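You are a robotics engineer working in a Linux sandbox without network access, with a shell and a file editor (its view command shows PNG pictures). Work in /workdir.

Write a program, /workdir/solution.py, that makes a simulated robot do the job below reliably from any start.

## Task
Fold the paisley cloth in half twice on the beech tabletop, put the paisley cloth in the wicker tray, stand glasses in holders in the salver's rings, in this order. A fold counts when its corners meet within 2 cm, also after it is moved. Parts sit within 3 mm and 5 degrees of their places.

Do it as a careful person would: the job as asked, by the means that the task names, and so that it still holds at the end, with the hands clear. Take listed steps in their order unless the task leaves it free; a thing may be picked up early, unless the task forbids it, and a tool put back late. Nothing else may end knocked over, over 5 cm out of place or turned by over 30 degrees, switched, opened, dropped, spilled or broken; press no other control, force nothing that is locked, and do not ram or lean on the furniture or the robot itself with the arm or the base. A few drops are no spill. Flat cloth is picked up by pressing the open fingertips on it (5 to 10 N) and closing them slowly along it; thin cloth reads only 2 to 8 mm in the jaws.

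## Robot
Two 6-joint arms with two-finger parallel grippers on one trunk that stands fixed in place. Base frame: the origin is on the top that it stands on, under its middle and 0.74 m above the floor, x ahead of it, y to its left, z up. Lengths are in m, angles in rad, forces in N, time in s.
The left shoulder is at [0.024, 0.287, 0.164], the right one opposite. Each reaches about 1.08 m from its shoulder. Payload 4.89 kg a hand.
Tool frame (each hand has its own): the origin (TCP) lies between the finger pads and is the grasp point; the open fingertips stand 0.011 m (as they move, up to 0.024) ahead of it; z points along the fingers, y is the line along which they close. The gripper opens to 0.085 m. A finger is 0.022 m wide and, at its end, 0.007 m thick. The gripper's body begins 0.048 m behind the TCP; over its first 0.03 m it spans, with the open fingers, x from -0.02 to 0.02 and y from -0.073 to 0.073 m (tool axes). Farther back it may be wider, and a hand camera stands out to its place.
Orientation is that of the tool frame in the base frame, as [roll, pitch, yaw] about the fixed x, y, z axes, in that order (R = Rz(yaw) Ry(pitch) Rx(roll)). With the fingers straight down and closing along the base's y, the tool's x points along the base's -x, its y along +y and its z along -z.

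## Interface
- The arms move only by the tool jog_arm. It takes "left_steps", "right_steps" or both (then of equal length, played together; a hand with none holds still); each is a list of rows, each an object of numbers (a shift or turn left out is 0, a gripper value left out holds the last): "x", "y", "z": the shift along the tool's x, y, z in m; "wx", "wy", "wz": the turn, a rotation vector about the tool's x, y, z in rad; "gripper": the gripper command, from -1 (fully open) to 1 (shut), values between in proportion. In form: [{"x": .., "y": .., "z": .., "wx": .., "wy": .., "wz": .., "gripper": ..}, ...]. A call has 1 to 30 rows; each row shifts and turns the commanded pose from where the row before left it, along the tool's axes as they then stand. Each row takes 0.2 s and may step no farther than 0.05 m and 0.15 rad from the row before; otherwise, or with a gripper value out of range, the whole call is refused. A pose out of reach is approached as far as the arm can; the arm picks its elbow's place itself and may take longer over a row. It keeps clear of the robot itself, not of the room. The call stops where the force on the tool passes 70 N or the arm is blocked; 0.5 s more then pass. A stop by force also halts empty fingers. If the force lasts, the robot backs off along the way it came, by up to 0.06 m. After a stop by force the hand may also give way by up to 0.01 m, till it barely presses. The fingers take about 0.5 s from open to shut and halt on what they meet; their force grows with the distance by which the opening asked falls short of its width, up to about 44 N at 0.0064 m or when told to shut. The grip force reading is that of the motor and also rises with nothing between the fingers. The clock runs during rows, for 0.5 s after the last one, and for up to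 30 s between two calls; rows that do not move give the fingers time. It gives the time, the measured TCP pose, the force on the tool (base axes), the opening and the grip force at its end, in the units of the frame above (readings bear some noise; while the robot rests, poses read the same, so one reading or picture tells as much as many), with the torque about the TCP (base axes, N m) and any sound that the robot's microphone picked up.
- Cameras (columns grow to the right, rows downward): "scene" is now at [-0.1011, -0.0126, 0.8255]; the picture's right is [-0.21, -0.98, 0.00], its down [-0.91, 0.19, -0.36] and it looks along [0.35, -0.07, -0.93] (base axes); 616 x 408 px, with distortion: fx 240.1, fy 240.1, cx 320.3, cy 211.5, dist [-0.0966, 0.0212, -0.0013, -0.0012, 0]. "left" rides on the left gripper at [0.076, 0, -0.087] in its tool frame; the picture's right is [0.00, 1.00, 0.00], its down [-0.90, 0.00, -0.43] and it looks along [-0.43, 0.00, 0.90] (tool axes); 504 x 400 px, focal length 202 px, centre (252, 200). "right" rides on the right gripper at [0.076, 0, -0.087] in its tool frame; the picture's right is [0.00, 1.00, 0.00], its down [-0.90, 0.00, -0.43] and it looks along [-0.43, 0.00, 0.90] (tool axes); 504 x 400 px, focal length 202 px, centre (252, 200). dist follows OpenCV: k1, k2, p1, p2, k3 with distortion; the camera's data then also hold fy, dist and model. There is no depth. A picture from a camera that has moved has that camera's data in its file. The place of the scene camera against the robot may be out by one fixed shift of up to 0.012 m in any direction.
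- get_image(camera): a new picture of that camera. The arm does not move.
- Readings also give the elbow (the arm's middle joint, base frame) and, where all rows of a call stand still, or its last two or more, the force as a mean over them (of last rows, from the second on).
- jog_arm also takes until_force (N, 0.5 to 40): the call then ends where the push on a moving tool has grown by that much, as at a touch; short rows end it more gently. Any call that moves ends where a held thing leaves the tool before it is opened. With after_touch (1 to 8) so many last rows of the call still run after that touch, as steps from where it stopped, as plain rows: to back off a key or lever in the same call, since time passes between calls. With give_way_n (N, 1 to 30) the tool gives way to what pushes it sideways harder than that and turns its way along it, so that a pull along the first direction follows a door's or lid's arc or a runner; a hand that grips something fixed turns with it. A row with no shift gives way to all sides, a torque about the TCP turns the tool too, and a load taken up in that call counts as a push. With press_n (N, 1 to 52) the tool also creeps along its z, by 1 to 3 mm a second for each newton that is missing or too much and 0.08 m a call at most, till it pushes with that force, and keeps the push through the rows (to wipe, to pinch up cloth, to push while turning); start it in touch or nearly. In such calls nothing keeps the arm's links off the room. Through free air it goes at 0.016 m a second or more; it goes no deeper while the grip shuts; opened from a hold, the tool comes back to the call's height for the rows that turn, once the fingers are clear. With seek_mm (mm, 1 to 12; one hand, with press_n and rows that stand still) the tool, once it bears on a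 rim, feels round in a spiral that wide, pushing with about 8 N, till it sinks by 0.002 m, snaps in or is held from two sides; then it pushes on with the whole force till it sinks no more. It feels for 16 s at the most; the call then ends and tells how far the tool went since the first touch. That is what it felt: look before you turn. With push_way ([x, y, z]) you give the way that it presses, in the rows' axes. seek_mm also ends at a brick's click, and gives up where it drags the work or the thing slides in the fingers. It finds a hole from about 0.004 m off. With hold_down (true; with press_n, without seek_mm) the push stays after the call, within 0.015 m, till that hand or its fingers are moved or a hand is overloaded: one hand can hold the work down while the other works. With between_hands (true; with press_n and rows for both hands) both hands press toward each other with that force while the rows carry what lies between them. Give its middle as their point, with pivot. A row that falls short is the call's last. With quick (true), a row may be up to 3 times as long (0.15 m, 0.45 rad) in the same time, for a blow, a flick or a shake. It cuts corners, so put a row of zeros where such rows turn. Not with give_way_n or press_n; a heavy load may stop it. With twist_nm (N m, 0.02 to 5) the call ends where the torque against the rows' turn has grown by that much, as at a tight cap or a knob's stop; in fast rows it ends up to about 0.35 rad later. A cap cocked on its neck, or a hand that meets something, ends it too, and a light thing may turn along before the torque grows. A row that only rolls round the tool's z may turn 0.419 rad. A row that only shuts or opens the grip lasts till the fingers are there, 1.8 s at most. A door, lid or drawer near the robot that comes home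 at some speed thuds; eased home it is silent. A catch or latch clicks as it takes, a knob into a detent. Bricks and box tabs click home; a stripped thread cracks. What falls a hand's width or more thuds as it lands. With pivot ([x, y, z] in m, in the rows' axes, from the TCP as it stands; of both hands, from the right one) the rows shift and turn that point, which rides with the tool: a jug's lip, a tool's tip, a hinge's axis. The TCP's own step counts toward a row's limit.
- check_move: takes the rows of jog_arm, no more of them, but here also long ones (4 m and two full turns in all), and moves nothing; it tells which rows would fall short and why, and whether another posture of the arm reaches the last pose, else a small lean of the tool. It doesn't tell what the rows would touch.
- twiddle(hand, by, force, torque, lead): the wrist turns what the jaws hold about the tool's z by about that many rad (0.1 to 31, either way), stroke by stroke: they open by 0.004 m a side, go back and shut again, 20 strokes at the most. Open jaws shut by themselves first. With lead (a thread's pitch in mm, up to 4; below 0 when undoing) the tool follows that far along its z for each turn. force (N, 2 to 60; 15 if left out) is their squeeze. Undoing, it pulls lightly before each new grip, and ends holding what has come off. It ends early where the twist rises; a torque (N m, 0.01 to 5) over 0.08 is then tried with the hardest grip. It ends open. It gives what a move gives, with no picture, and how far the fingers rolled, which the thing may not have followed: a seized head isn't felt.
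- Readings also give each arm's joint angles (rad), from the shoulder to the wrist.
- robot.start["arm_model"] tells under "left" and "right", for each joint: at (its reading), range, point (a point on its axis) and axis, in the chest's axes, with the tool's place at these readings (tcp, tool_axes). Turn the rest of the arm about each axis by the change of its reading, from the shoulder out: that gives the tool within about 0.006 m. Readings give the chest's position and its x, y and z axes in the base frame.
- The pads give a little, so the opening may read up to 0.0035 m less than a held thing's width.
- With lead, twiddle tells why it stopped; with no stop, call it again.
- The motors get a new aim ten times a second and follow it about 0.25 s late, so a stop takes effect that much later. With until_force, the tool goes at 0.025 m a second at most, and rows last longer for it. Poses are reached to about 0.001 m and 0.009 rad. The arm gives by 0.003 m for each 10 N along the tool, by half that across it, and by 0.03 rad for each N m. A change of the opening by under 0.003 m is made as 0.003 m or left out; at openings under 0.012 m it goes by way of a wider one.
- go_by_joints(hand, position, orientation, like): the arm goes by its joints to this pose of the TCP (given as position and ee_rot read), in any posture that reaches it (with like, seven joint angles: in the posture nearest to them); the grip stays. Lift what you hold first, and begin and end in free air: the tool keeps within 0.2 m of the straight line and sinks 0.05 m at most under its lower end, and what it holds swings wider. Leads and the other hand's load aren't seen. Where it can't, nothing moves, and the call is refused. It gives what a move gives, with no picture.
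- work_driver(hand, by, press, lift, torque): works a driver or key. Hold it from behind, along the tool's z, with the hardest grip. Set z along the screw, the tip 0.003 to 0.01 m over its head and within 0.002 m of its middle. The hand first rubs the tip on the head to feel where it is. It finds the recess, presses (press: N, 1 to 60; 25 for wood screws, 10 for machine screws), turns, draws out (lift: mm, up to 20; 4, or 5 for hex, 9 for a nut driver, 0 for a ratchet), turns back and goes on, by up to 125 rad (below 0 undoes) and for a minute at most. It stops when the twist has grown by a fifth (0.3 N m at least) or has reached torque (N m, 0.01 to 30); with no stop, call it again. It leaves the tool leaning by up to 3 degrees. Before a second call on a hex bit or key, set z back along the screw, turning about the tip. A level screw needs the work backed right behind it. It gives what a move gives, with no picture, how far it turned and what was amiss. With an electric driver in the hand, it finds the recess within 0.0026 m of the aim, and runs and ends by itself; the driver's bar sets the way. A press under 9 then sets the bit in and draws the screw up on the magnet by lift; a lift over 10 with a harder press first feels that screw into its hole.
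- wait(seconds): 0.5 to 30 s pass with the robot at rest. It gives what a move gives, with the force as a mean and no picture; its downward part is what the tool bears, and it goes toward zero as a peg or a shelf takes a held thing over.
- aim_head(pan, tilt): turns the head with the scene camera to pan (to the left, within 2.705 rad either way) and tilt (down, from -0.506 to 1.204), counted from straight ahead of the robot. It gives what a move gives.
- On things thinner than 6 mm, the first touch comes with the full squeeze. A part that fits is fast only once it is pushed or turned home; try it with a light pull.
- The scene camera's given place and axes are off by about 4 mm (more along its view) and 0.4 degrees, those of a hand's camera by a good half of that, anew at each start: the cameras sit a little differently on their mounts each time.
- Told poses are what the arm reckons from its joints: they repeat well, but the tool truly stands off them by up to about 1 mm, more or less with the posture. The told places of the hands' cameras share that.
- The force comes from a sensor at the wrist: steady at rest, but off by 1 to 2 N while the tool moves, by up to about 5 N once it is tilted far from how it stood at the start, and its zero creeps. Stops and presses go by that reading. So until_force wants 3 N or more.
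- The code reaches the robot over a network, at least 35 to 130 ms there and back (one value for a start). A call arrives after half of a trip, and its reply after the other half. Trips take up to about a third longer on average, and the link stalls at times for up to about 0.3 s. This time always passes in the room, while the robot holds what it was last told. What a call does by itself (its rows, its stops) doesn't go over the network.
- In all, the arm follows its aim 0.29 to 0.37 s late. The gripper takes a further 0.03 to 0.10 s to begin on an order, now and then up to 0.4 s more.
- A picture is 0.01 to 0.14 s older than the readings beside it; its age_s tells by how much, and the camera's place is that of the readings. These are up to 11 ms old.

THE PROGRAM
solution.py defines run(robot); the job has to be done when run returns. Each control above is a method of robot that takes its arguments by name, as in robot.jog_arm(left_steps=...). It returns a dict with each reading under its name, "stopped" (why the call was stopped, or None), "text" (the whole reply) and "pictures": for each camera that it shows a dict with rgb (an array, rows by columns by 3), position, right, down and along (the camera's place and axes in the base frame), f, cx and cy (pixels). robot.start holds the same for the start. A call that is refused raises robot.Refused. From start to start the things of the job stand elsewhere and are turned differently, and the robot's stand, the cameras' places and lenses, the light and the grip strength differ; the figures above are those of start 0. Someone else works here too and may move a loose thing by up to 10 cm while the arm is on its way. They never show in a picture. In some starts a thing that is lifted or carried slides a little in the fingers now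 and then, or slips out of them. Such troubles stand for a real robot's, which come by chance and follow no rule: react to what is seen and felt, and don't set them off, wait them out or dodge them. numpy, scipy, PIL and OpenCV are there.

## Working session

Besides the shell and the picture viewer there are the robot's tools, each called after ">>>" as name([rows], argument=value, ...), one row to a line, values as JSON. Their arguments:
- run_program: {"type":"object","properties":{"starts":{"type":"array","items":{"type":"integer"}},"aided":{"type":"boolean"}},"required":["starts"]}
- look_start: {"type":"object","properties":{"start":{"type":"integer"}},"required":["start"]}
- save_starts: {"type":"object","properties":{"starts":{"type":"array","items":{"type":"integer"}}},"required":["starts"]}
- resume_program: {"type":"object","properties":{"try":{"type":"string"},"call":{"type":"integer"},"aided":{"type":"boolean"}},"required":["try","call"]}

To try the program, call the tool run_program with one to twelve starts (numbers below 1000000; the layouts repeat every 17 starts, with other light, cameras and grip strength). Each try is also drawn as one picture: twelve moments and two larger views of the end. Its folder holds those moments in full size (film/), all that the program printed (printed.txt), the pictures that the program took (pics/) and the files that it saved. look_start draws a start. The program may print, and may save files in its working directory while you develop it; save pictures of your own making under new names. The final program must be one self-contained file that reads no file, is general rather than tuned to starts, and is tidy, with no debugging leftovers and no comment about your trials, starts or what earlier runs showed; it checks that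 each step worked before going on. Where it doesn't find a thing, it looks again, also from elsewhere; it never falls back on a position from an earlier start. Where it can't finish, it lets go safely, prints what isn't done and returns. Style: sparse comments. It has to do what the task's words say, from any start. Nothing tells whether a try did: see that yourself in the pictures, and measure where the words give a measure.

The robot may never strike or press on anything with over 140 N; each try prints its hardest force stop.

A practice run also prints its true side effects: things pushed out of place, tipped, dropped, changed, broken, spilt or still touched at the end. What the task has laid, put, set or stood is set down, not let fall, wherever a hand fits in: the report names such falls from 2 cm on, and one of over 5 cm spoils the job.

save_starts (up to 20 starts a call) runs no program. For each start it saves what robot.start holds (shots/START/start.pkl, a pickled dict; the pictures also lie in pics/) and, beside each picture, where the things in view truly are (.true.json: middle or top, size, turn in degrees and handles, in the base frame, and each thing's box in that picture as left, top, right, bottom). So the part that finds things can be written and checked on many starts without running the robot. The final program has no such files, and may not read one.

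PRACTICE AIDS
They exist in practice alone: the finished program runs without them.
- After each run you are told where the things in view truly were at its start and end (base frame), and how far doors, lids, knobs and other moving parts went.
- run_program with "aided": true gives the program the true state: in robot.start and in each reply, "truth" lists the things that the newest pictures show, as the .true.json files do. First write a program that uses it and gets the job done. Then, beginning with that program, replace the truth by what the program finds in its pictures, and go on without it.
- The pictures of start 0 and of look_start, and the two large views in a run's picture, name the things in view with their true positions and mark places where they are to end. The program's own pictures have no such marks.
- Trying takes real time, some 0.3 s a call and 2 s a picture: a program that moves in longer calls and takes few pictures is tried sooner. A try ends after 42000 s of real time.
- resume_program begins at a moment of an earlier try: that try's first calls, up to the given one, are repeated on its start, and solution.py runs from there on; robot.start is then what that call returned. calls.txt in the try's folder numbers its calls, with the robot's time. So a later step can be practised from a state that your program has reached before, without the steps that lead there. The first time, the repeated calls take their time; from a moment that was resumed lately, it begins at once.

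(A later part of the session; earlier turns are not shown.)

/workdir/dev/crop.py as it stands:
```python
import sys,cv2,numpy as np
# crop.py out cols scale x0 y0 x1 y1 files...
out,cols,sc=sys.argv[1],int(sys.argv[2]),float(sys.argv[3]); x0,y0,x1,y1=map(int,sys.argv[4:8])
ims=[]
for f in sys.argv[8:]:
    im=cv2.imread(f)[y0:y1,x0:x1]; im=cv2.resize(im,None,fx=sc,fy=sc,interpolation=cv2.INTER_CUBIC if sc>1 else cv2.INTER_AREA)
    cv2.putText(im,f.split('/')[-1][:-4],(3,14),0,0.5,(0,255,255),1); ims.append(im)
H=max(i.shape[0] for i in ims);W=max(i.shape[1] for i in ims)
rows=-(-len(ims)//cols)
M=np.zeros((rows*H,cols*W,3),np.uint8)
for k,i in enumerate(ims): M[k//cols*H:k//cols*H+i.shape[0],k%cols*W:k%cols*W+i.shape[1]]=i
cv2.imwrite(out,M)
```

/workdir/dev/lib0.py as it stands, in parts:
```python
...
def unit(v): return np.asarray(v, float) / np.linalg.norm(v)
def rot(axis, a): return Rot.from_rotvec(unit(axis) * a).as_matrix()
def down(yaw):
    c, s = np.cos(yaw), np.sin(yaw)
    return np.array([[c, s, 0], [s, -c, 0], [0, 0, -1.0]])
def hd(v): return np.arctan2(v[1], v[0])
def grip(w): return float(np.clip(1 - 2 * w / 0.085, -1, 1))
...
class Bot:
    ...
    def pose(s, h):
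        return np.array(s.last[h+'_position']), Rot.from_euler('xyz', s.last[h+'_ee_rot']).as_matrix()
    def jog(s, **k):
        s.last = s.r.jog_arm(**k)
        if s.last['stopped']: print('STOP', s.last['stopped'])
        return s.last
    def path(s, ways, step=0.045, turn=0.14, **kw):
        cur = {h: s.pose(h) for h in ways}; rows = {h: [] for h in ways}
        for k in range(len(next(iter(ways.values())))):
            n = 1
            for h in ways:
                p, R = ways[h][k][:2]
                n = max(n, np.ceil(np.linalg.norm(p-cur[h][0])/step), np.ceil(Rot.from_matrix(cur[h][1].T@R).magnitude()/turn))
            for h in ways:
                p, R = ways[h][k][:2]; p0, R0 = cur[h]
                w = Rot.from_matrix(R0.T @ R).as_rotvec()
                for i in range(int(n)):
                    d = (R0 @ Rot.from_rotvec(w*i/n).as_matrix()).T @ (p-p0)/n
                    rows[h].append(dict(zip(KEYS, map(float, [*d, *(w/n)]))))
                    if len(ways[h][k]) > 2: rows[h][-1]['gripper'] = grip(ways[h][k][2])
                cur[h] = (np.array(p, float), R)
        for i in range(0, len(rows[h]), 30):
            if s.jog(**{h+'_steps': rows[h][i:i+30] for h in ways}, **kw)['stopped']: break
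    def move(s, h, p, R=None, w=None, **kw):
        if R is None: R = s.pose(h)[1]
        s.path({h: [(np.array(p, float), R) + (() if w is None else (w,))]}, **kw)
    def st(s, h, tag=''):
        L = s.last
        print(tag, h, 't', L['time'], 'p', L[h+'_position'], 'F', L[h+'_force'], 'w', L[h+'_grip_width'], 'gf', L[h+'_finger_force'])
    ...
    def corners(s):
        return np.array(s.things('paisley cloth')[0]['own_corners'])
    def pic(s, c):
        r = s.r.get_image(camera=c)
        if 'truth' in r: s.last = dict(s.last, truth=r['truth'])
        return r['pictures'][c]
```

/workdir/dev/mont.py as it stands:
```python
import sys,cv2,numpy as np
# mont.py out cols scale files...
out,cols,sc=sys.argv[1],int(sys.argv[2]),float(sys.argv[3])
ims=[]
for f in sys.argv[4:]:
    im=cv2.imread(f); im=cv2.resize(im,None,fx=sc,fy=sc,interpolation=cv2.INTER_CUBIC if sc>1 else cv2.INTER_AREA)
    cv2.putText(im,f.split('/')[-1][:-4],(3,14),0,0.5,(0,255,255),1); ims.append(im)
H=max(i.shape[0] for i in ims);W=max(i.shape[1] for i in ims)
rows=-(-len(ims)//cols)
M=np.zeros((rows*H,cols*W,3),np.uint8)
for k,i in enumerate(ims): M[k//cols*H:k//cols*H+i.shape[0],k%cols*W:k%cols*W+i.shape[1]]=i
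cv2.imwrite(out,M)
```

View /workdir/dev/a.png

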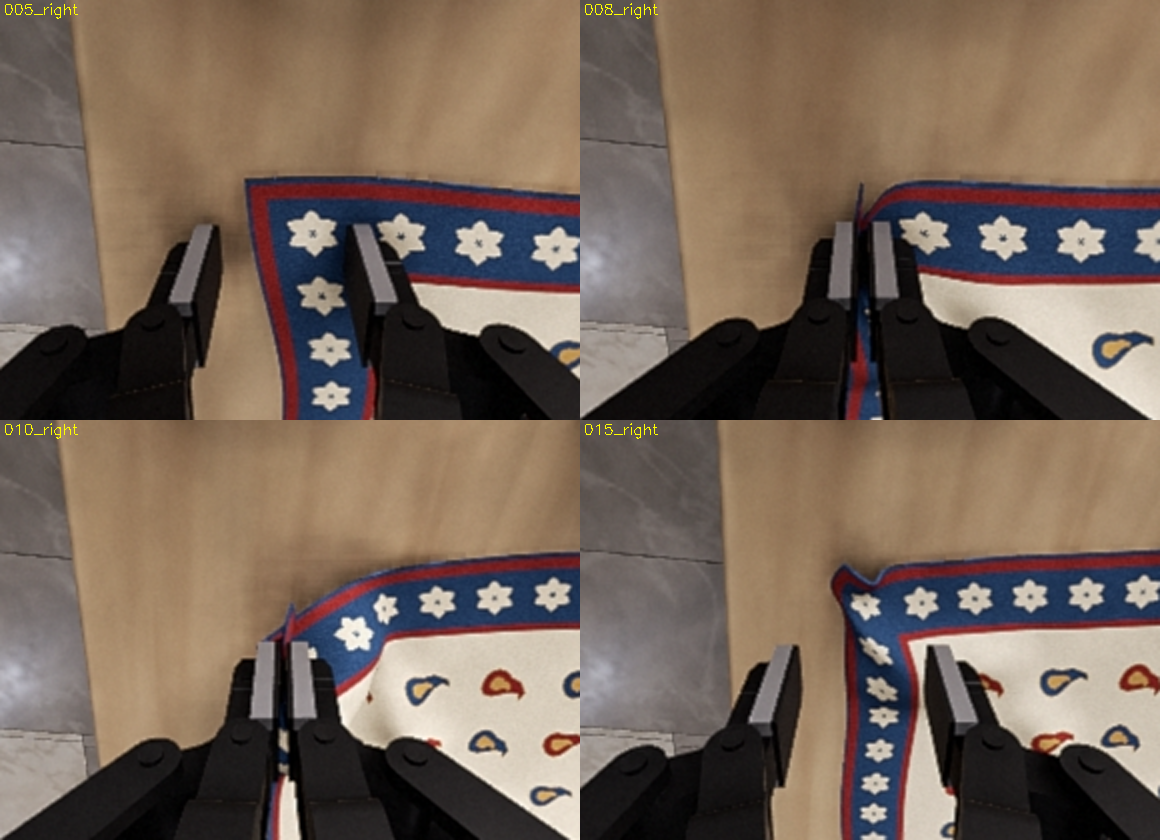

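```bash
cd /workdir
python3 - <<'E'
import re
s=open('/workdir/dev/lib0.py').read()
s=s.replace("""**kw)['stopped']: break
""","""**kw)['stopped']: return
        for h in ways:
            e = np.linalg.norm(s.pose(h)[0]-cur[h][0])
            if e > 0.005 and 'press_n' not in kw: print('SHORT', h, round(e,4), s.last['text'].split('time:')[0][:300], s.last['text'].split('head pan')[-1][:300])
""")
s+='''
import pickle
def which(robot):
    key = {0:0.5408,1:0.5545,2:0.6435,3:0.6349,4:0.5612,5:0.5485,6:0.5448,7:0.558,8:0.537,9:0.555,10:0.5659,11:0.543,12:0.6051,13:0.5303,14:0.6206,15:0.5313,16:0.5606}
    return min(key, key=lambda k: abs(key[k]-robot.start['left_position'][0]))
'''
open('/workdir/dev/lib0.py','w').write(s)
E
cat > dev/e.py <<'E'
HS = ('left', 'right')
def pinch2(b, P, Rs, w, F=7):
    b.path({h: [(np.r_[P[h][:2], 0.12], Rs[h], w), (np.r_[P[h][:2], 0.028], Rs[h], w)] for h in P})
    n = int(round(w/0.005))
    b.jog(**{h+'_steps': [{}]*5 for h in P}, press_n=F)
    for h in P: b.st(h, 'touch')
    b.jog(**{h+'_steps': [{'gripper': grip(w*(1-(i+1)/n))} for i in range(n)]+[{}]*2 for h in P}, press_n=F)
    for h in P: b.st(h, 'shut')
def run(robot):
    b = Bot(robot); k = which(robot); t0 = time.time()
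    opt, tilt = {5: ('A', 0), 13: ('A', 35), 14: ('B', 0), 6: ('B', 35)}[k]
    c = b.corners(); print(k, opt, tilt); print(c)
    u = unit(c[1]-c[0]); v = unit(c[3]-c[0])
    if opt == 'A':
        d = v; src = dict(right=0, left=1); dst = dict(right=3, left=2); ins = dict(right=u, left=-u)
    else:
        d = u; src = dict(right=0, left=3); dst = dict(right=1, left=2); ins = dict(right=v, left=-v)
    Rs = {h: down(hd(-ins[h])) for h in HS}
    if opt == 'A': Rs['left'] = down(hd(-u))
    P = {h: c[src[h]] + 0.018*ins[h] + 0.010*d for h in HS}
    b.path({h: [(b.pose(h)[0]*[1,1,0]+[0,0,0.25], b.pose(h)[1]), (np.r_[P[h][:2], 0.2], Rs[h])] for h in HS})
    pinch2(b, P, Rs, 0.035)
    c = b.corners(); print(c)
    ax = np.cross(Z, d)
    ways = {h: [] for h in HS}
    for h in HS:
        a = b.pose(h)[0]*[1,1,0]; e = (c[dst[h]] + 0.018*ins[h] - 0.012*d)*[1,1,0]
        L = np.linalg.norm(e-a)
        for s in np.linspace(0, 1, 21)[1:]:
            z = 0.002 + 0.008*s + L*0.40*np.sin(np.pi*s)
            R = rot(ax, np.radians(tilt)*s) @ Rs[h]
            tip = a + (e-a)*s + z*Z
            ways[h].append((tip - 0.024*R[:, 2], R))
    b.path({h: ways[h][:10] for h in HS}); b.pic('scene')
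    b.path({h: ways[h][10:] for h in HS}); b.pic('scene'); b.pic('right'); b.pic('left')
    for h in HS: b.st(h, 'end')
    print(b.corners())
    b.path({h: [(*b.pose(h), 0.02)] for h in HS}); print(b.corners())
    b.path({h: [(b.pose(h)[0]-0.03*b.pose(h)[1][:, 2]+0.01*d, b.pose(h)[1]), (b.pose(h)[0]+0.12*Z+0.03*d, Rs[h])] for h in HS}, step=0.02)
    b.pic('scene'); b.pic('right'); b.pic('left')
    c = b.corners(); print(c, [np.round(1000*np.array([(c[src[h]]-c[dst[h]])@a for a in (d, ins[h], Z)])) for h in HS], time.time()-t0)
E
cat dev/lib0.py dev/e.py > solution.py
```

```text
(no output)
```

>>> run_program(starts=[5,13,14,6], aided=true)

```text
start 5: the program ran to its end; ended at 18 s after 15 calls; force stops 0; side effects: none; picture: runs/005_start5/film.png
truly, at the start (base frame, m): paisley cloth middle [0.353, 0.098, 0.001], its own corners [[0.414, -0.153, 0.001], [0.604, 0.081, 0.001], [0.295, 0.339, 0.001], [0.105, 0.105, 0.001]], 100% lying open; beech tabletop top [0.177, 0.106, 0.0], turned -45.0 degrees; bread tray top [0.633, 0.243, 0.005], turned 44.0 degrees; tea salver middle [0.255, -0.26, 0.006], turned 42.0 degrees; silver glass holder middle [0.097, -0.203, 0.029], turned 45.0 degrees; ruby glass middle [0.032, -0.138, 0.047], turned 45.0 degrees; silver glass holder middle [0.15, -0.15, 0.029], turned 45.0 degrees; ruby glass middle [0.085, -0.085, 0.047], turned 45.0 degrees; silver glass holder middle [0.203, -0.097, 0.029], turned 45.0 degrees; ruby glass middle [0.138, -0.032, 0.047], turned 45.0 degrees; wicker tray middle [0.633, 0.243, 0.018], turned 44.0 degrees
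truly, at the end (base frame, m): paisley cloth middle [0.362, 0.093, 0.001], its own corners [[0.421, -0.156, 0.001], [0.609, 0.075, 0.001], [0.306, 0.333, 0.001], [0.115, 0.101, 0.001]], 100% lying open; beech tabletop top [0.177, 0.106, 0.0], turned -45.0 degrees; bread tray top [0.633, 0.243, 0.005], turned 44.0 degrees; tea salver middle [0.255, -0.26, 0.006], turned 42.0 degrees; silver glass holder middle [0.097, -0.203, 0.029], turned 45.0 degrees; ruby glass middle [0.032, -0.138, 0.047], turned 45.0 degrees; silver glass holder middle [0.15, -0.15, 0.029], turned 45.0 degrees; ruby glass middle [0.085, -0.085, 0.047], turned 45.0 degrees; silver glass holder middle [0.203, -0.097, 0.029], turned 45.0 degrees; ruby glass middle [0.138, -0.032, 0.047], turned 45.0 degrees; tea glass board middle [0.12, -0.12, 0.004], turned 45.0 degrees; wicker tray middle [0.633, 0.243, 0.018], turned 44.0 degrees
truly, parts that move: green gift box front wall turns from 90 (shut) to 0 (open) degrees: 0 at the start, 0 to 0 on the way, 0 at the end; green gift box right front ear turns from 90 (shut) to 0 (open) degrees: -0 at the start, -0 to -0 on the way, -0 at the end
5 A 0
[[ 0.414 -0.153  0.001]
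 [ 0.604  0.081  0.001]
 [ 0.295  0.339  0.001]
 [ 0.105  0.105  0.001]]
touch left t 6.2 p [0.5851, 0.0726, 0.0241] F [-1.2, 0.4, 8.2] w 0.0359 gf 1.4
touch right t 6.2 p [0.4176, -0.1332, 0.0247] F [-0.6, -1.1, 6.2] w 0.0351 gf 0.7
shut left t 9.3 p [0.5847, 0.0727, 0.0252] F [-1.9, 1.2, 7.1] w 0.0 gf 13.3
shut right t 9.3 p [0.4183, -0.1327, 0.0258] F [-1.8, -0.8, 7.5] w 0.0 gf 13.4
[[ 0.416 -0.154  0.001]
 [ 0.606  0.079  0.001]
 [ 0.306  0.333  0.001]
 [ 0.115  0.101  0.001]]
STOP stopped in row 3 (left hand): the held thing left the tool; the commanded pose is now the measured one
end left t 14.1 p [0.3034, 0.311, 0.0335] F [-0.1, 0.3, 0.2] w 0.0 gf 13.4
end right t 14.1 p [0.1358, 0.1067, 0.0345] F [0.3, -0.3, 0.1] w 0.0 gf 13.9
[[ 0.421 -0.156  0.001]
 [ 0.609  0.075  0.001]
 [ 0.306  0.333  0.001]
 [ 0.115  0.101  0.001]]
[[ 0.421 -0.156  0.001]
 [ 0.609  0.075  0.001]
 [ 0.306  0.333  0.001]
 [ 0.115  0.101  0.001]]
[[ 0.421 -0.156  0.001]
 [ 0.609  0.075  0.001]
 [ 0.306  0.333  0.001]
 [ 0.115  0.101  0.001]] [array([-398.,    9.,    0.]), array([-400.,   -7.,    0.])] 69.47412109375

start 13: the program ran to its end; ended at 22 s after 15 calls; force stops 0; side effects: none; picture: runs/005_start13/film.png
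truly, at the start (base frame, m): paisley cloth middle [0.398, 0.139, 0.001], its own corners [[0.461, -0.112, 0.001], [0.65, 0.123, 0.001], [0.338, 0.379, 0.001], [0.15, 0.144, 0.001]], 100% lying open; beech tabletop top [0.212, 0.141, 0.0], turned -45.0 degrees; bread tray top [0.668, 0.293, 0.005], turned 46.0 degrees; tea salver middle [0.28, -0.238, 0.006], turned 46.0 degrees; silver glass holder middle [0.144, -0.15, 0.029], turned 44.0 degrees; ruby glass middle [0.08, -0.083, 0.047], turned 44.0 degrees; silver glass holder middle [0.198, -0.097, 0.029], turned 44.0 degrees; ruby glass middle [0.134, -0.031, 0.047], turned 44.0 degrees; silver glass holder middle [0.252, -0.045, 0.029], turned 44.0 degrees; ruby glass middle [0.188, 0.021, 0.047], turned 44.0 degrees; wicker tray middle [0.668, 0.293, 0.018], turned 46.0 degrees
truly, at the end (base frame, m): paisley cloth middle [0.409, 0.134, 0.001], its own corners [[0.467, -0.114, 0.001], [0.657, 0.114, 0.001], [0.352, 0.374, 0.001], [0.16, 0.141, 0.001]], 100% lying open; beech tabletop top [0.212, 0.141, 0.0], turned -45.0 degrees; bread tray top [0.668, 0.293, 0.005], turned 46.0 degrees; tea salver middle [0.28, -0.238, 0.006], turned 46.0 degrees; silver glass holder middle [0.144, -0.15, 0.029], turned 44.0 degrees; ruby glass middle [0.08, -0.083, 0.047], turned 44.0 degrees; silver glass holder middle [0.198, -0.097, 0.029], turned 44.0 degrees; ruby glass middle [0.134, -0.031, 0.047], turned 44.0 degrees; silver glass holder middle [0.252, -0.045, 0.029], turned 44.0 degrees; ruby glass middle [0.188, 0.021, 0.047], turned 44.0 degrees; tea glass board middle [0.169, -0.067, 0.004], turned 44.0 degrees; wicker tray middle [0.668, 0.293, 0.018], turned 46.0 degrees
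13 A 35
[[ 0.461 -0.112  0.001]
 [ 0.65   0.123  0.001]
 [ 0.338  0.379  0.001]
 [ 0.15   0.144  0.001]]
touch left t 6.3 p [0.6324, 0.1149, 0.0243] F [-0.5, 0.0, 6.9] w 0.0348 gf 1.5
touch right t 6.3 p [0.4645, -0.0909, 0.0242] F [-1.4, -1.6, 8.0] w 0.0355 gf 0.8
shut left t 14.1 p [0.6326, 0.1148, 0.0257] F [-1.8, 0.6, 7.1] w 0.0015 gf 1.3
shut right t 14.1 p [0.4644, -0.0904, 0.0255] F [0.1, 0.7, 6.8] w 0.0 gf 29.6
[[ 0.46  -0.11   0.001]
 [ 0.656  0.117  0.001]
 [ 0.352  0.374  0.001]
 [ 0.16   0.141  0.001]]
STOP stopped in row 3 (left hand): the held thing left the tool; the commanded pose is now the measured one
SHORT left 0.0891  , tilt: [0.454, 1.211]
SHORT right 0.0969  , tilt: [0.454, 1.211]
end left t 18.9 p [0.3841, 0.3241, 0.0972] F [2.8, 0.1, 0.4] w 0.0 gf 29.3
end right t 18.9 p [0.2182, 0.1152, 0.103] F [-0.4, -0.2, 0.7] w 0.0 gf 28.6
[[ 0.467 -0.114  0.001]
 [ 0.657  0.114  0.001]
 [ 0.352  0.374  0.001]
 [ 0.16   0.141  0.001]]
[[ 0.467 -0.114  0.001]
 [ 0.657  0.114  0.001]
 [ 0.352  0.374  0.001]
 [ 0.16   0.141  0.001]]
SHORT left 0.1087  , tilt: [0.454, 1.211]
SHORT right 0.1187  , tilt: [0.454, 1.211]
[[ 0.467 -0.114  0.001]
 [ 0.657  0.114  0.001]
 [ 0.352  0.374  0.001]
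 [ 0.16   0.141  0.001]] [array([-401.,   11.,    0.]), array([-399.,   -6.,    0.])] 111.24946308135986

start 14: the program ran to its end; ended at 34 s after 15 calls; force stops 0; side effects: none; picture: runs/005_start14/film.png
truly, at the start (base frame, m): paisley cloth middle [0.411, 0.138, 0.001], its own corners [[0.419, -0.121, 0.001], [0.653, 0.069, 0.001], [0.403, 0.385, 0.001], [0.169, 0.195, 0.001]], 100% lying open; beech tabletop top [0.212, 0.141, 0.0], turned -45.0 degrees; bread tray top [0.696, 0.291, 0.005], turned 44.0 degrees; tea salver middle [0.291, -0.205, 0.006], turned 42.0 degrees; silver glass holder middle [0.133, -0.168, 0.029], turned 45.0 degrees; ruby glass middle [0.067, -0.103, 0.047], turned 45.0 degrees; silver glass holder middle [0.186, -0.115, 0.029], turned 45.0 degrees; ruby glass middle [0.12, -0.049, 0.047], turned 45.0 degrees; silver glass holder middle [0.239, -0.062, 0.029], turned 45.0 degrees; ruby glass middle [0.173, 0.004, 0.047], turned 45.0 degrees; wicker tray middle [0.696, 0.291, 0.018], turned 44.0 degrees
truly, at the end (base frame, m): paisley cloth middle [0.452, 0.12, 0.007], its own corners [[0.63, 0.055, 0.008], [0.631, 0.036, 0.001], [0.379, 0.342, 0.001], [0.25, 0.073, 0.001]], 67% lying open; beech tabletop top [0.212, 0.141, 0.0], turned -45.0 degrees; bread tray top [0.696, 0.291, 0.005], turned 44.0 degrees; tea salver middle [0.291, -0.205, 0.006], turned 42.0 degrees; silver glass holder middle [0.133, -0.168, 0.029], turned 45.0 degrees; ruby glass middle [0.067, -0.103, 0.047], turned 45.0 degrees; silver glass holder middle [0.186, -0.115, 0.029], turned 45.0 degrees; ruby glass middle [0.12, -0.049, 0.047], turned 45.0 degrees; silver glass holder middle [0.239, -0.062, 0.029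], turned 45.0 degrees; ruby glass middle [0.173, 0.004, 0.047], turned 45.0 degrees; wicker tray middle [0.696, 0.291, 0.018], turned 44.0 degrees
14 B 0
[[ 0.419 -0.121  0.001]
 [ 0.653  0.069  0.001]
 [ 0.403  0.385  0.001]
 [ 0.169  0.195  0.001]]
touch left t 7.5 p [0.1886, 0.1867, 0.0242] F [-0.5, 1.4, 8.7] w 0.0359 gf 0.7
touch right t 7.5 p [0.4162, -0.1002, 0.0238] F [-0.1, 0.1, 7.3] w 0.0359 gf 0.7
shut left t 25.1 p [0.1879, 0.1869, 0.0258] F [0.2, -0.5, 1.2] w 0.0 gf 23.5
shut right t 25.1 p [0.416, -0.1001, 0.0253] F [-2.6, -1.0, 11.7] w 0.0019 gf 10.6
[[ 0.431 -0.095  0.001]
 [ 0.63   0.036  0.001]
 [ 0.403  0.367  0.001]
 [ 0.168  0.18   0.001]]
end left t 30.6 p [0.4045, 0.3454, 0.0336] F [-0.2, -0.1, 0.6] w 0.0 gf 23.3
end right t 30.6 p [0.6101, 0.0429, 0.0341] F [0.1, -0.1, 0.0] w 0.0019 gf 10.7
[[0.626 0.049 0.008]
 [0.631 0.036 0.001]
 [0.379 0.342 0.001]
 [0.25  0.072 0.001]]
[[0.63  0.054 0.007]
 [0.631 0.036 0.001]
 [0.379 0.342 0.001]
 [0.25  0.073 0.001]]
[[0.63  0.055 0.008]
 [0.631 0.036 0.001]
 [0.379 0.342 0.001]
 [0.25  0.073 0.001]] [array([-270.,  131.,    0.]), array([11., 16.,  7.])] 216.38857007026672

start 6: the program ran to its end; ended at 24 s after 15 calls; force stops 0; side effects: none; picture: runs/005_start6/film.png
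truly, at the start (base frame, m): paisley cloth middle [0.325, 0.076, 0.001], its own corners [[0.377, -0.178, 0.001], [0.575, 0.05, 0.001], [0.274, 0.318, 0.001], [0.077, 0.09, 0.001]], 100% lying open; beech tabletop top [0.141, 0.071, 0.0], turned -45.0 degrees; bread tray top [0.599, 0.249, 0.005], turned 44.0 degrees; tea salver middle [0.243, -0.269, 0.006], turned 49.0 degrees; silver glass holder middle [0.062, -0.239, 0.029], turned 45.0 degrees; ruby glass middle [-0.003, -0.173, 0.047], turned 45.0 degrees; silver glass holder middle [0.115, -0.186, 0.029], turned 45.0 degrees; ruby glass middle [0.05, -0.12, 0.047], turned 45.0 degrees; silver glass holder middle [0.168, -0.133, 0.029], turned 45.0 degrees; ruby glass middle [0.103, -0.067, 0.047], turned 45.0 degrees; wicker tray middle [0.599, 0.249, 0.018], turned 44.0 degrees
truly, at the end (base frame, m): paisley cloth middle [0.318, 0.069, 0.001], its own corners [[0.373, -0.182, 0.001], [0.569, 0.046, 0.001], [0.264, 0.31, 0.001], [0.073, 0.078, 0.001]], 100% lying open; beech tabletop top [0.141, 0.071, 0.0], turned -45.0 degrees; bread tray top [0.604, 0.259, 0.005], turned 46.0 degrees; tea salver middle [0.243, -0.269, 0.006], turned 49.0 degrees; silver glass holder middle [0.062, -0.239, 0.029], turned 45.0 degrees; ruby glass middle [-0.003, -0.173, 0.047], turned 45.0 degrees; silver glass holder middle [0.115, -0.186, 0.029], turned 45.0 degrees; ruby glass middle [0.05, -0.12, 0.047], turned 45.0 degrees; silver glass holder middle [0.168, -0.133, 0.029], turned 45.0 degrees; ruby glass middle [0.103, -0.067, 0.047], turned 45.0 degrees; wicker tray middle [0.604, 0.259, 0.018], turned 46.0 degrees
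truly, parts that move: green gift box front wall turns from 90 (shut) to 0 (open) degrees: 0 at the start, 0 to 0 on the way, 0 at the end; green gift box right front ear turns from 90 (shut) to 0 (open) degrees: -0 at the start, -0 to -0 on the way, -0 at the end
6 B 35
[[ 0.377 -0.178  0.001]
 [ 0.575  0.05   0.001]
 [ 0.274  0.318  0.001]
 [ 0.077  0.09   0.001]]
touch left t 8.4 p [0.098, 0.085, 0.0242] F [-2.2, 0.1, 7.6] w 0.0348 gf 0.3
touch right t 8.4 p [0.3701, -0.158, 0.0245] F [-1.0, 0.6, 5.4] w 0.0356 gf 0.4
shut left t 15.5 p [0.0973, 0.0853, 0.0259] F [-0.2, -0.8, 1.0] w 0.0008 gf 0.1
shut right t 15.5 p [0.3695, -0.158, 0.0261] F [0.2, 0.0, 1.2] w 0.0 gf 32.1
[[ 0.373 -0.182  0.001]
 [ 0.569  0.046  0.001]
 [ 0.263  0.309  0.001]
 [ 0.073  0.078  0.001]]
STOP stopped in row 3 (right hand): the held thing left the tool; the commanded pose is now the measured one
end left t 20.1 p [0.2778, 0.2988, 0.0294] F [-0.3, -0.3, -0.3] w 0.0008 gf 0.1
end right t 20.1 p [0.556, 0.0595, 0.03] F [0.9, -1.0, 0.2] w 0.0 gf 31.3
[[ 0.373 -0.183  0.001]
 [ 0.569  0.046  0.001]
 [ 0.263  0.309  0.001]
 [ 0.073  0.078  0.001]]
[[ 0.373 -0.182  0.001]
 [ 0.569  0.046  0.001]
 [ 0.264  0.31   0.001]
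 [ 0.073  0.078  0.001]]
[[ 0.373 -0.182  0.001]
 [ 0.569  0.046  0.001]
 [ 0.264  0.31   0.001]
 [ 0.073  0.078  0.001]] [array([-300.,   12.,    0.]), array([-301.,   -6.,    0.])] 117.54671096801758
```

```bash
cd /workdir; ls runs
```

```text
002_start1
003_start0
004_start5
005_start13
005_start14
005_start5
005_start6
```

```bash
cd /workdir; ls runs/005_start14/pics | grep png | tr '\n' ' '; python3 - <<'E'
import cv2,glob,numpy as np
d='runs/005_start14/pics/'
sc=sorted(glob.glob(d+'*scene.png'))[1:]; r=sorted(glob.glob(d+'*right.png'))[1:]
a=[cv2.resize(cv2.imread(f)[90:250,260:460],(504,400),interpolation=cv2.INTER_CUBIC) for f in (sc[0],sc[-1])]
cv2.imwrite('dev/a.png',np.vstack([np.hstack(a),np.hstack([cv2.imread(f) for f in r])]))
E
```

```text
000_left.png 000_right.png 000_scene.png 008_scene.png 010_scene.png 011_right.png 012_left.png 015_scene.png 016_right.png 017_left.png 
```

View /workdir/dev/a.png

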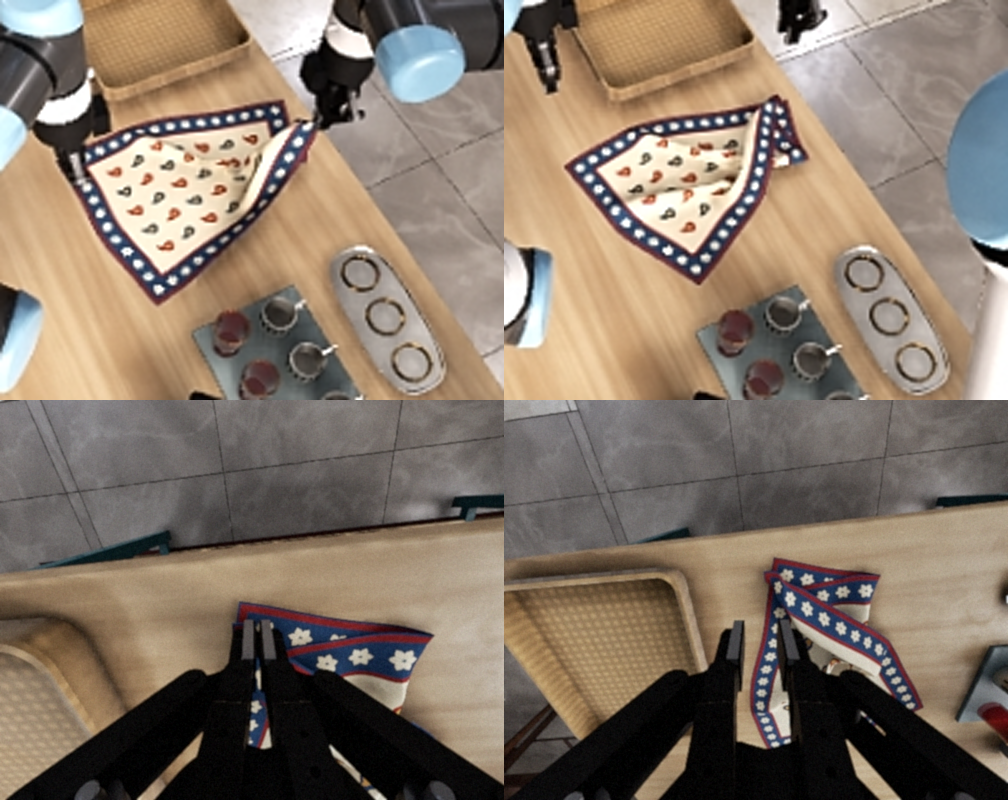

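```bash
cd /workdir; cat > dev/e.py <<'E'
def tipoff(w): return np.interp(w, [0, 0.02, 0.04, 0.06, 0.085], [0.0245, 0.0242, 0.0228, 0.019, 0.011])
def test(b, h, ci, w, along, side, F=7, diag=False):
    c = b.corners()
    n1, n2 = {0: (3, 1), 1: (2, 0), 2: (1, 3), 3: (0, 2)}[ci]
    d = unit((c[n1]-c[ci])*[1,1,0]); s = unit((c[n2]-c[ci])*[1,1,0])
    if diag: d, s = unit(d+s), unit(s-d)
    p = c[ci] + along*d + side*s
    R = down(hd(-s))
    if ci == 1: R = down(hd(s))
    if ci == 2: R = down(hd(s))
    b.path({h: [(np.r_[p[:2], 0.14], R, w), (np.r_[p[:2], tipoff(w)+0.004], R, w)]})
    b.jog(**{h+'_steps': [{}]*5}, press_n=F)
    z0 = b.last[h+'_position'][2]; t0 = b.last['time']
    n = int(round(w/0.005))
    rows = [{'gripper': grip(w*(1-(i+1)/n))} for i in range(n)]
    b.jog(**{h+'_steps': rows[:n//2]}, press_n=F); b.pic(h); Fm = b.last[h+'_force'][2]
    b.jog(**{h+'_steps': rows[n//2:]+[{}]*2}, press_n=F); b.pic(h)
    w1 = b.last[h+'_grip_width']; t1 = b.last['time']; c1 = b.corners()
    b.move(h, np.r_[p[:2], 0.065]+0.01*d, step=0.02); b.pic(h)
    print(ci, 'w', w, 'al', along, 'side', side, 'F', F, diag, '| z0', z0, 'Fm', Fm, 'dt', round(t1-t0, 1), 'w1', w1, b.last[h+'_grip_width'], 'gf', b.last[h+'_finger_force'], 'moved', np.round((c1-c)@d*1000), 'z', b.corners()[ci][2])
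    b.move(h, np.r_[p[:2], 0.028]-0.01*d, step=0.02); b.move(h, b.pose(h)[0], w=0.04); b.move(h, np.r_[p[:2], 0.14])
def run(robot):
    b = Bot(robot); k = which(robot)
    b.move('left', [0.35, 0.45, 0.3])
    T = {13: [(0.06, 0.038, 0.02), (0.06, 0.015, 0.02), (0.04, 0.028, 0.02), (0.085, 0.05, 0.02)],
         14: [(0.04, 0.012, 0.025), (0.04, 0.012, 0.025, 10), (0.05, 0.02, 0.0, 7, True), (0.06, 0.055, 0.0, 7, True)]}[k]
    test(b, 'right', 0, *T[0]); test(b, 'right', 1, *T[1])
    b.move('right', [0.45, -0.3, 0.25])
    test(b, 'left', 2, *T[2]); test(b, 'left', 3, *T[3])
E
cat dev/lib0.py dev/e.py > solution.py
```

```text
(no output)
```

>>> run_program(starts=[13,14], aided=true)

```text
start 13: the program ran to its end; ended at 79 s after 46 calls; force stops 0; side effects: none; picture: runs/006_start13/film.png
truly, at the start (base frame, m): paisley cloth middle [0.398, 0.139, 0.001], its own corners [[0.461, -0.112, 0.001], [0.65, 0.123, 0.001], [0.338, 0.379, 0.001], [0.15, 0.144, 0.001]], 100% lying open; beech tabletop top [0.212, 0.141, 0.0], turned -45.0 degrees; bread tray top [0.668, 0.293, 0.005], turned 46.0 degrees; tea salver middle [0.28, -0.238, 0.006], turned 46.0 degrees; silver glass holder middle [0.144, -0.15, 0.029], turned 44.0 degrees; ruby glass middle [0.08, -0.083, 0.047], turned 44.0 degrees; silver glass holder middle [0.198, -0.097, 0.029], turned 44.0 degrees; ruby glass middle [0.134, -0.031, 0.047], turned 44.0 degrees; silver glass holder middle [0.252, -0.045, 0.029], turned 44.0 degrees; ruby glass middle [0.188, 0.021, 0.047], turned 44.0 degrees; wicker tray middle [0.668, 0.293, 0.018], turned 46.0 degrees
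truly, at the end (base frame, m): paisley cloth middle [0.393, 0.13, 0.001], its own corners [[0.437, -0.111, 0.001], [0.637, 0.11, 0.001], [0.338, 0.362, 0.001], [0.171, 0.121, 0.001]], 97% lying open; beech tabletop top [0.212, 0.141, 0.0], turned -45.0 degrees; bread tray top [0.668, 0.293, 0.005], turned 46.0 degrees; tea salver middle [0.28, -0.238, 0.006], turned 46.0 degrees; silver glass holder middle [0.144, -0.15, 0.029], turned 44.0 degrees; ruby glass middle [0.08, -0.083, 0.047], turned 44.0 degrees; silver glass holder middle [0.198, -0.097, 0.029], turned 44.0 degrees; ruby glass middle [0.134, -0.031, 0.047], turned 44.0 degrees; silver glass holder middle [0.252, -0.045, 0.029], turned 44.0 degrees; ruby glass middle [0.188, 0.021, 0.047], turned 44.0 degrees; tea glass board middle [0.169, -0.067, 0.004], turned 44.0 degrees
0 w 0.06 al 0.038 side 0.02 F 7 False | z0 0.0203 Fm 7.2 dt 7.0 w1 0.0027 0.0027 gf 36.1 moved [ 38. -13. -15. -38.] z 0.038
1 w 0.06 al 0.015 side 0.02 F 7 False | z0 0.0201 Fm 7.6 dt 9.4 w1 0.0045 0.0025 gf 36.1 moved [-34.  13. -24.  -0.] z 0.037
2 w 0.04 al 0.028 side 0.02 F 7 False | z0 0.0241 Fm 6.1 dt 4.2 w1 0.0025 0.0025 gf 35.8 moved [ -9. -21.  27. -11.] z 0.038
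3 w 0.085 al 0.05 side 0.02 F 7 False | z0 0.0123 Fm 4.8 dt 10.7 w1 0.004 0.004 gf 5.4 moved [-32.  -5. -29.  34.] z 0.024

start 14: the program ran to its end; ended at 67 s after 46 calls; force stops 0; side effects: none; picture: runs/006_start14/film.png
truly, at the start (base frame, m): paisley cloth middle [0.411, 0.138, 0.001], its own corners [[0.419, -0.121, 0.001], [0.653, 0.069, 0.001], [0.403, 0.385, 0.001], [0.169, 0.195, 0.001]], 100% lying open; beech tabletop top [0.212, 0.141, 0.0], turned -45.0 degrees; bread tray top [0.696, 0.291, 0.005], turned 44.0 degrees; tea salver middle [0.291, -0.205, 0.006], turned 42.0 degrees; silver glass holder middle [0.133, -0.168, 0.029], turned 45.0 degrees; ruby glass middle [0.067, -0.103, 0.047], turned 45.0 degrees; silver glass holder middle [0.186, -0.115, 0.029], turned 45.0 degrees; ruby glass middle [0.12, -0.049, 0.047], turned 45.0 degrees; silver glass holder middle [0.239, -0.062, 0.029], turned 45.0 degrees; ruby glass middle [0.173, 0.004, 0.047], turned 45.0 degrees; wicker tray middle [0.696, 0.291, 0.018], turned 44.0 degrees
truly, at the end (base frame, m): paisley cloth middle [0.414, 0.143, 0.001], its own corners [[0.416, -0.11, 0.001], [0.649, 0.067, 0.001], [0.413, 0.381, 0.001], [0.197, 0.197, 0.001]], 100% lying open; beech tabletop top [0.212, 0.141, 0.0], turned -45.0 degrees; bread tray top [0.696, 0.291, 0.005], turned 44.0 degrees; tea salver middle [0.291, -0.205, 0.006], turned 42.0 degrees; silver glass holder middle [0.133, -0.168, 0.029], turned 45.0 degrees; ruby glass middle [0.067, -0.103, 0.047], turned 45.0 degrees; silver glass holder middle [0.186, -0.115, 0.029], turned 45.0 degrees; ruby glass middle [0.12, -0.049, 0.047], turned 45.0 degrees; silver glass holder middle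 [0.239, -0.062, 0.029], turned 45.0 degrees; ruby glass middle [0.173, 0.004, 0.047], turned 45.0 degrees; tea glass board middle [0.156, -0.085, 0.004], turned 45.0 degrees
0 w 0.04 al 0.012 side 0.025 F 7 False | z0 0.0235 Fm 8.2 dt 9.1 w1 0.0044 0.0015 gf 29.4 moved [ 10. -10.  -9. -18.] z 0.025
SHORT right 0.0053  , tilt: [0.342, 1.196]
1 w 0.04 al 0.012 side 0.025 F 10 False | z0 0.023 Fm 11.8 dt 3.9 w1 0.0019 0.0019 gf 28.8 moved [-11.  11. -22.  -8.] z 0.039
2 w 0.05 al 0.02 side 0.0 F 7 True | z0 0.0218 Fm 19.6 dt 5.1 w1 0.0019 0.0019 gf 28.6 moved [-18. -16.  19. -25.] z 0.039
3 w 0.06 al 0.055 side 0.0 F 7 True | z0 0.0204 Fm 1.9 dt 5.7 w1 0.0022 0.0022 gf 28.8 moved [-14. -15. -17.  31.] z 0.018
```

```bash
cd /workdir; python3 dev/crop.py dev/a.png 6 1.3 140 150 370 320 $(ls runs/006_start13/pics/*.png | tail -n +4) $(ls runs/006_start14/pics/*.png | tail -n +4)
```

```text
(no output)
```

View /workdir/dev/a.png

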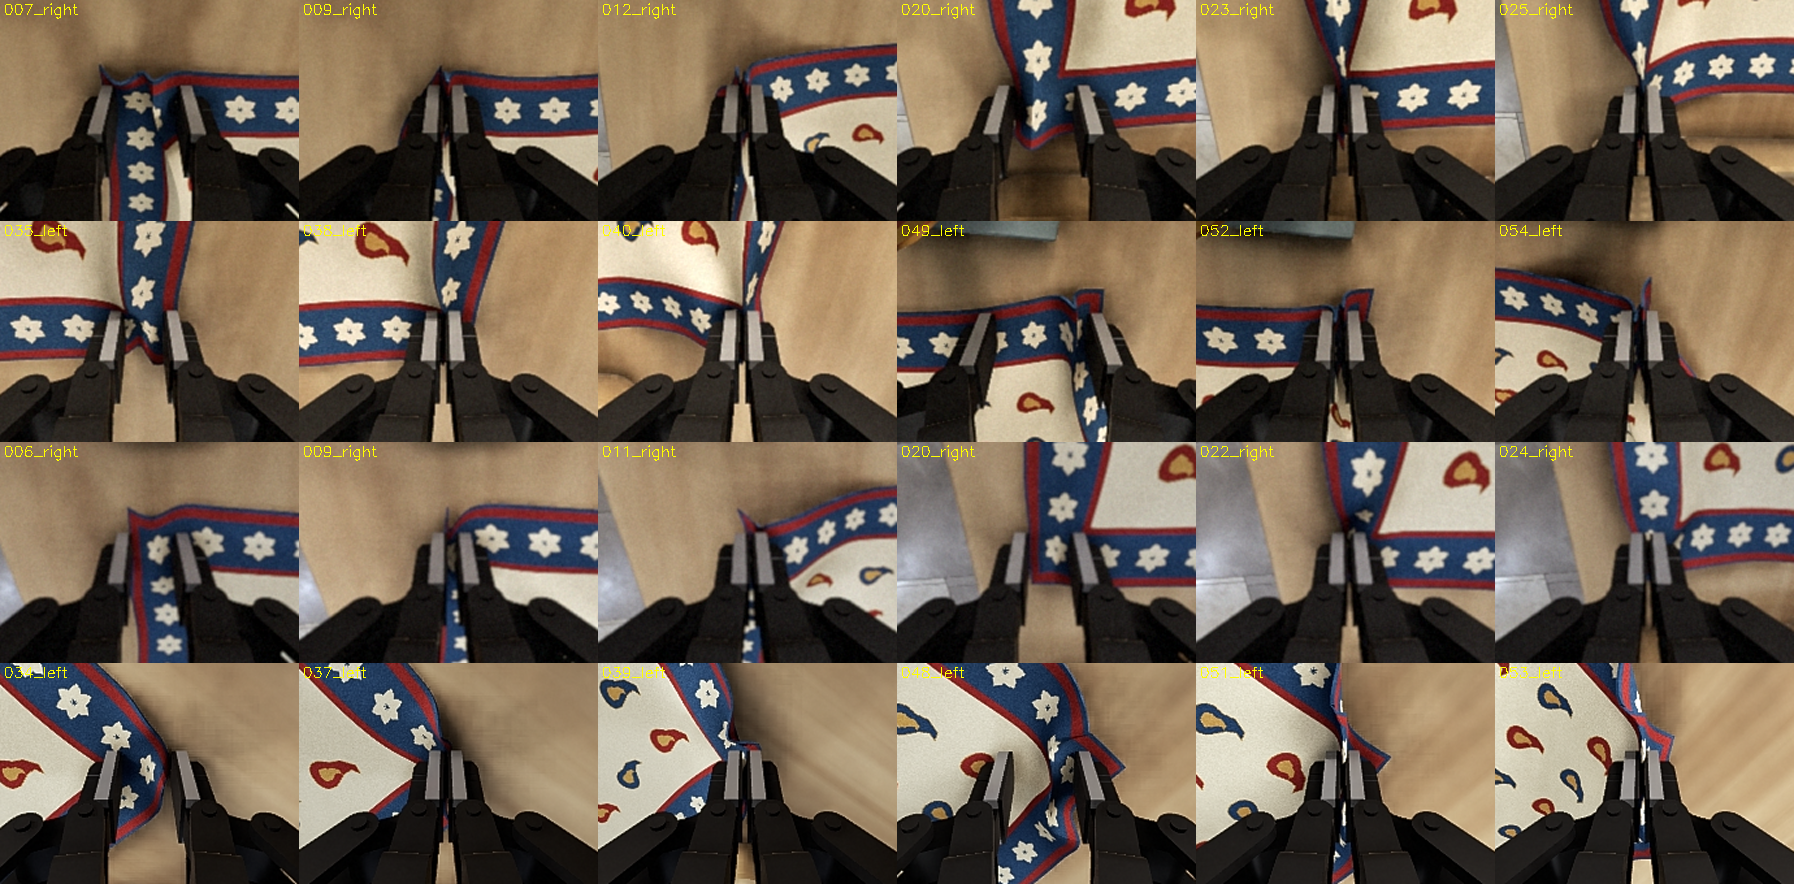

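```bash
cd /workdir
cat > dev/e.py <<'E'
HS = ('left', 'right')
def tipoff(w): return np.interp(w, [0, 0.02, 0.04, 0.06, 0.085], [0.0245, 0.0242, 0.0228, 0.019, 0.011])
def pinch2(b, P, Rs, w, F=7, z=0.005):
    b.path({h: [(np.r_[P[h][:2], 0.10], Rs[h], w), (np.r_[P[h][:2], tipoff(w)+z], Rs[h], w)] for h in P})
    n = int(round(w/0.005))
    b.jog(**{h+'_steps': [{}]*5 for h in P}, press_n=F)
    z0 = [b.last[h+'_position'][2] for h in P]; t0 = b.last['time']
    b.jog(**{h+'_steps': [{'gripper': grip(w*(1-(i+1)/n))} for i in range(n)]+[{}]*2 for h in P}, press_n=F)
    print('pinch', list(P), z0, round(b.last['time']-t0, 1), [b.last[h+'_grip_width'] for h in P])
def rel(b, tag, d, s):
    c = b.corners(); print(tag, 't', b.last['time'], np.round(1000*np.c_[c@d, c@s, c[:, 2]]).astype(int).tolist())
def carry(b, E, Rs, d, tilt, hz=0.40, z1=0.010):
    ax = np.cross(Z, d); ways = {h: [] for h in E}
    for h in E:
        a = b.pose(h)[0]*[1,1,0]; e = E[h]*[1,1,0]; L = np.linalg.norm(e-a)
        for s in np.linspace(0, 1, 21)[1:]:
            R = rot(ax, np.radians(tilt)*s) @ Rs[h]
            ways[h].append((a + (e-a)*s + (0.002 + (z1-0.002)*s + L*hz*np.sin(np.pi*s))*Z - 0.024*R[:, 2], R))
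    b.path(ways)
    print('w', [b.last[h+'_grip_width'] for h in E], 'tips', [np.round(1000*(b.pose(h)[0]+0.024*b.pose(h)[1][:,2])@d) for h in E])
def release(b, Rs, d):
    b.path({h: [(*b.pose(h), 0.025)] for h in Rs})
    b.path({h: [(b.pose(h)[0]-0.03*b.pose(h)[1][:, 2]+0.01*d, b.pose(h)[1]), (b.pose(h)[0]+0.10*Z+0.02*d, Rs[h])] for h in Rs}, step=0.02)
def run(robot):
    b = Bot(robot); k = which(robot)
    together, tilt = {13: (True, 0), 14: (False, 30)}[k]
    c = b.corners(); u = unit(c[1]-c[0]); v = unit(c[3]-c[0]); rel(b, 'start', v, u)
    d = v; src = dict(right=0, left=1); dst = dict(right=3, left=2); ins = dict(right=u, left=-u)
    Rs = dict(right=down(hd(-u)), left=down(hd(u)))
    P = lambda h: b.corners()[src[h]] + 0.02*ins[h] + 0.016*d
    b.path({h: [(b.pose(h)[0]*[1,1,0]+[0,0,0.25], b.pose(h)[1]), (np.r_[P(h)[:2], 0.2], Rs[h])] for h in HS})
    for hs in ([HS] if together else [('right',), ('left',)]):
        pinch2(b, {h: P(h) for h in hs}, Rs, 0.045)
    rel(b, 'pinched', v, u); c = b.corners()
    carry(b, {h: c[dst[h]] + 0.02*ins[h] - 0.016*d for h in HS}, Rs, d, tilt)
    rel(b, 'carried', v, u); b.pic('right'); b.pic('left')
    release(b, Rs, d); rel(b, 'released', v, u); b.pic('right'); b.pic('left'); b.pic('scene')
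    # second fold, near to far
    c = b.corners(); d = u
    ins = dict(right=v, left=-v); Rs = dict(right=down(hd(-v)), left=down(hd(v)))
    S = dict(left=(c[0]+c[3])/2, right=(c[0]+c[3])/2-0.197*v); D = dict(left=(c[1]+c[2])/2, right=(c[1]+c[2])/2-0.197*v)
    P = {h: S[h]+0.02*ins[h]+0.016*d for h in HS}
    b.path({h: [(np.r_[P[h][:2], 0.14], Rs[h])] for h in HS}); b.pic('right'); b.pic('left')
    pinch2(b, P, Rs, 0.045, z=0.008); rel(b, 'pinched', v, u); b.pic('right'); b.pic('left')
    c = b.corners(); D = dict(left=(c[1]+c[2])/2, right=(c[1]+c[2])/2-0.197*v)
    carry(b, {h: D[h] + 0.02*ins[h] - 0.016*d for h in HS}, Rs, d, tilt, z1=0.014)
    rel(b, 'carried', v, u); b.pic('right'); b.pic('left')
    release(b, Rs, d); rel(b, 'released', v, u); b.pic('right'); b.pic('left'); b.pic('scene')
E
cat dev/lib0.py dev/e.py > solution.py
```

```text
(no output)
```

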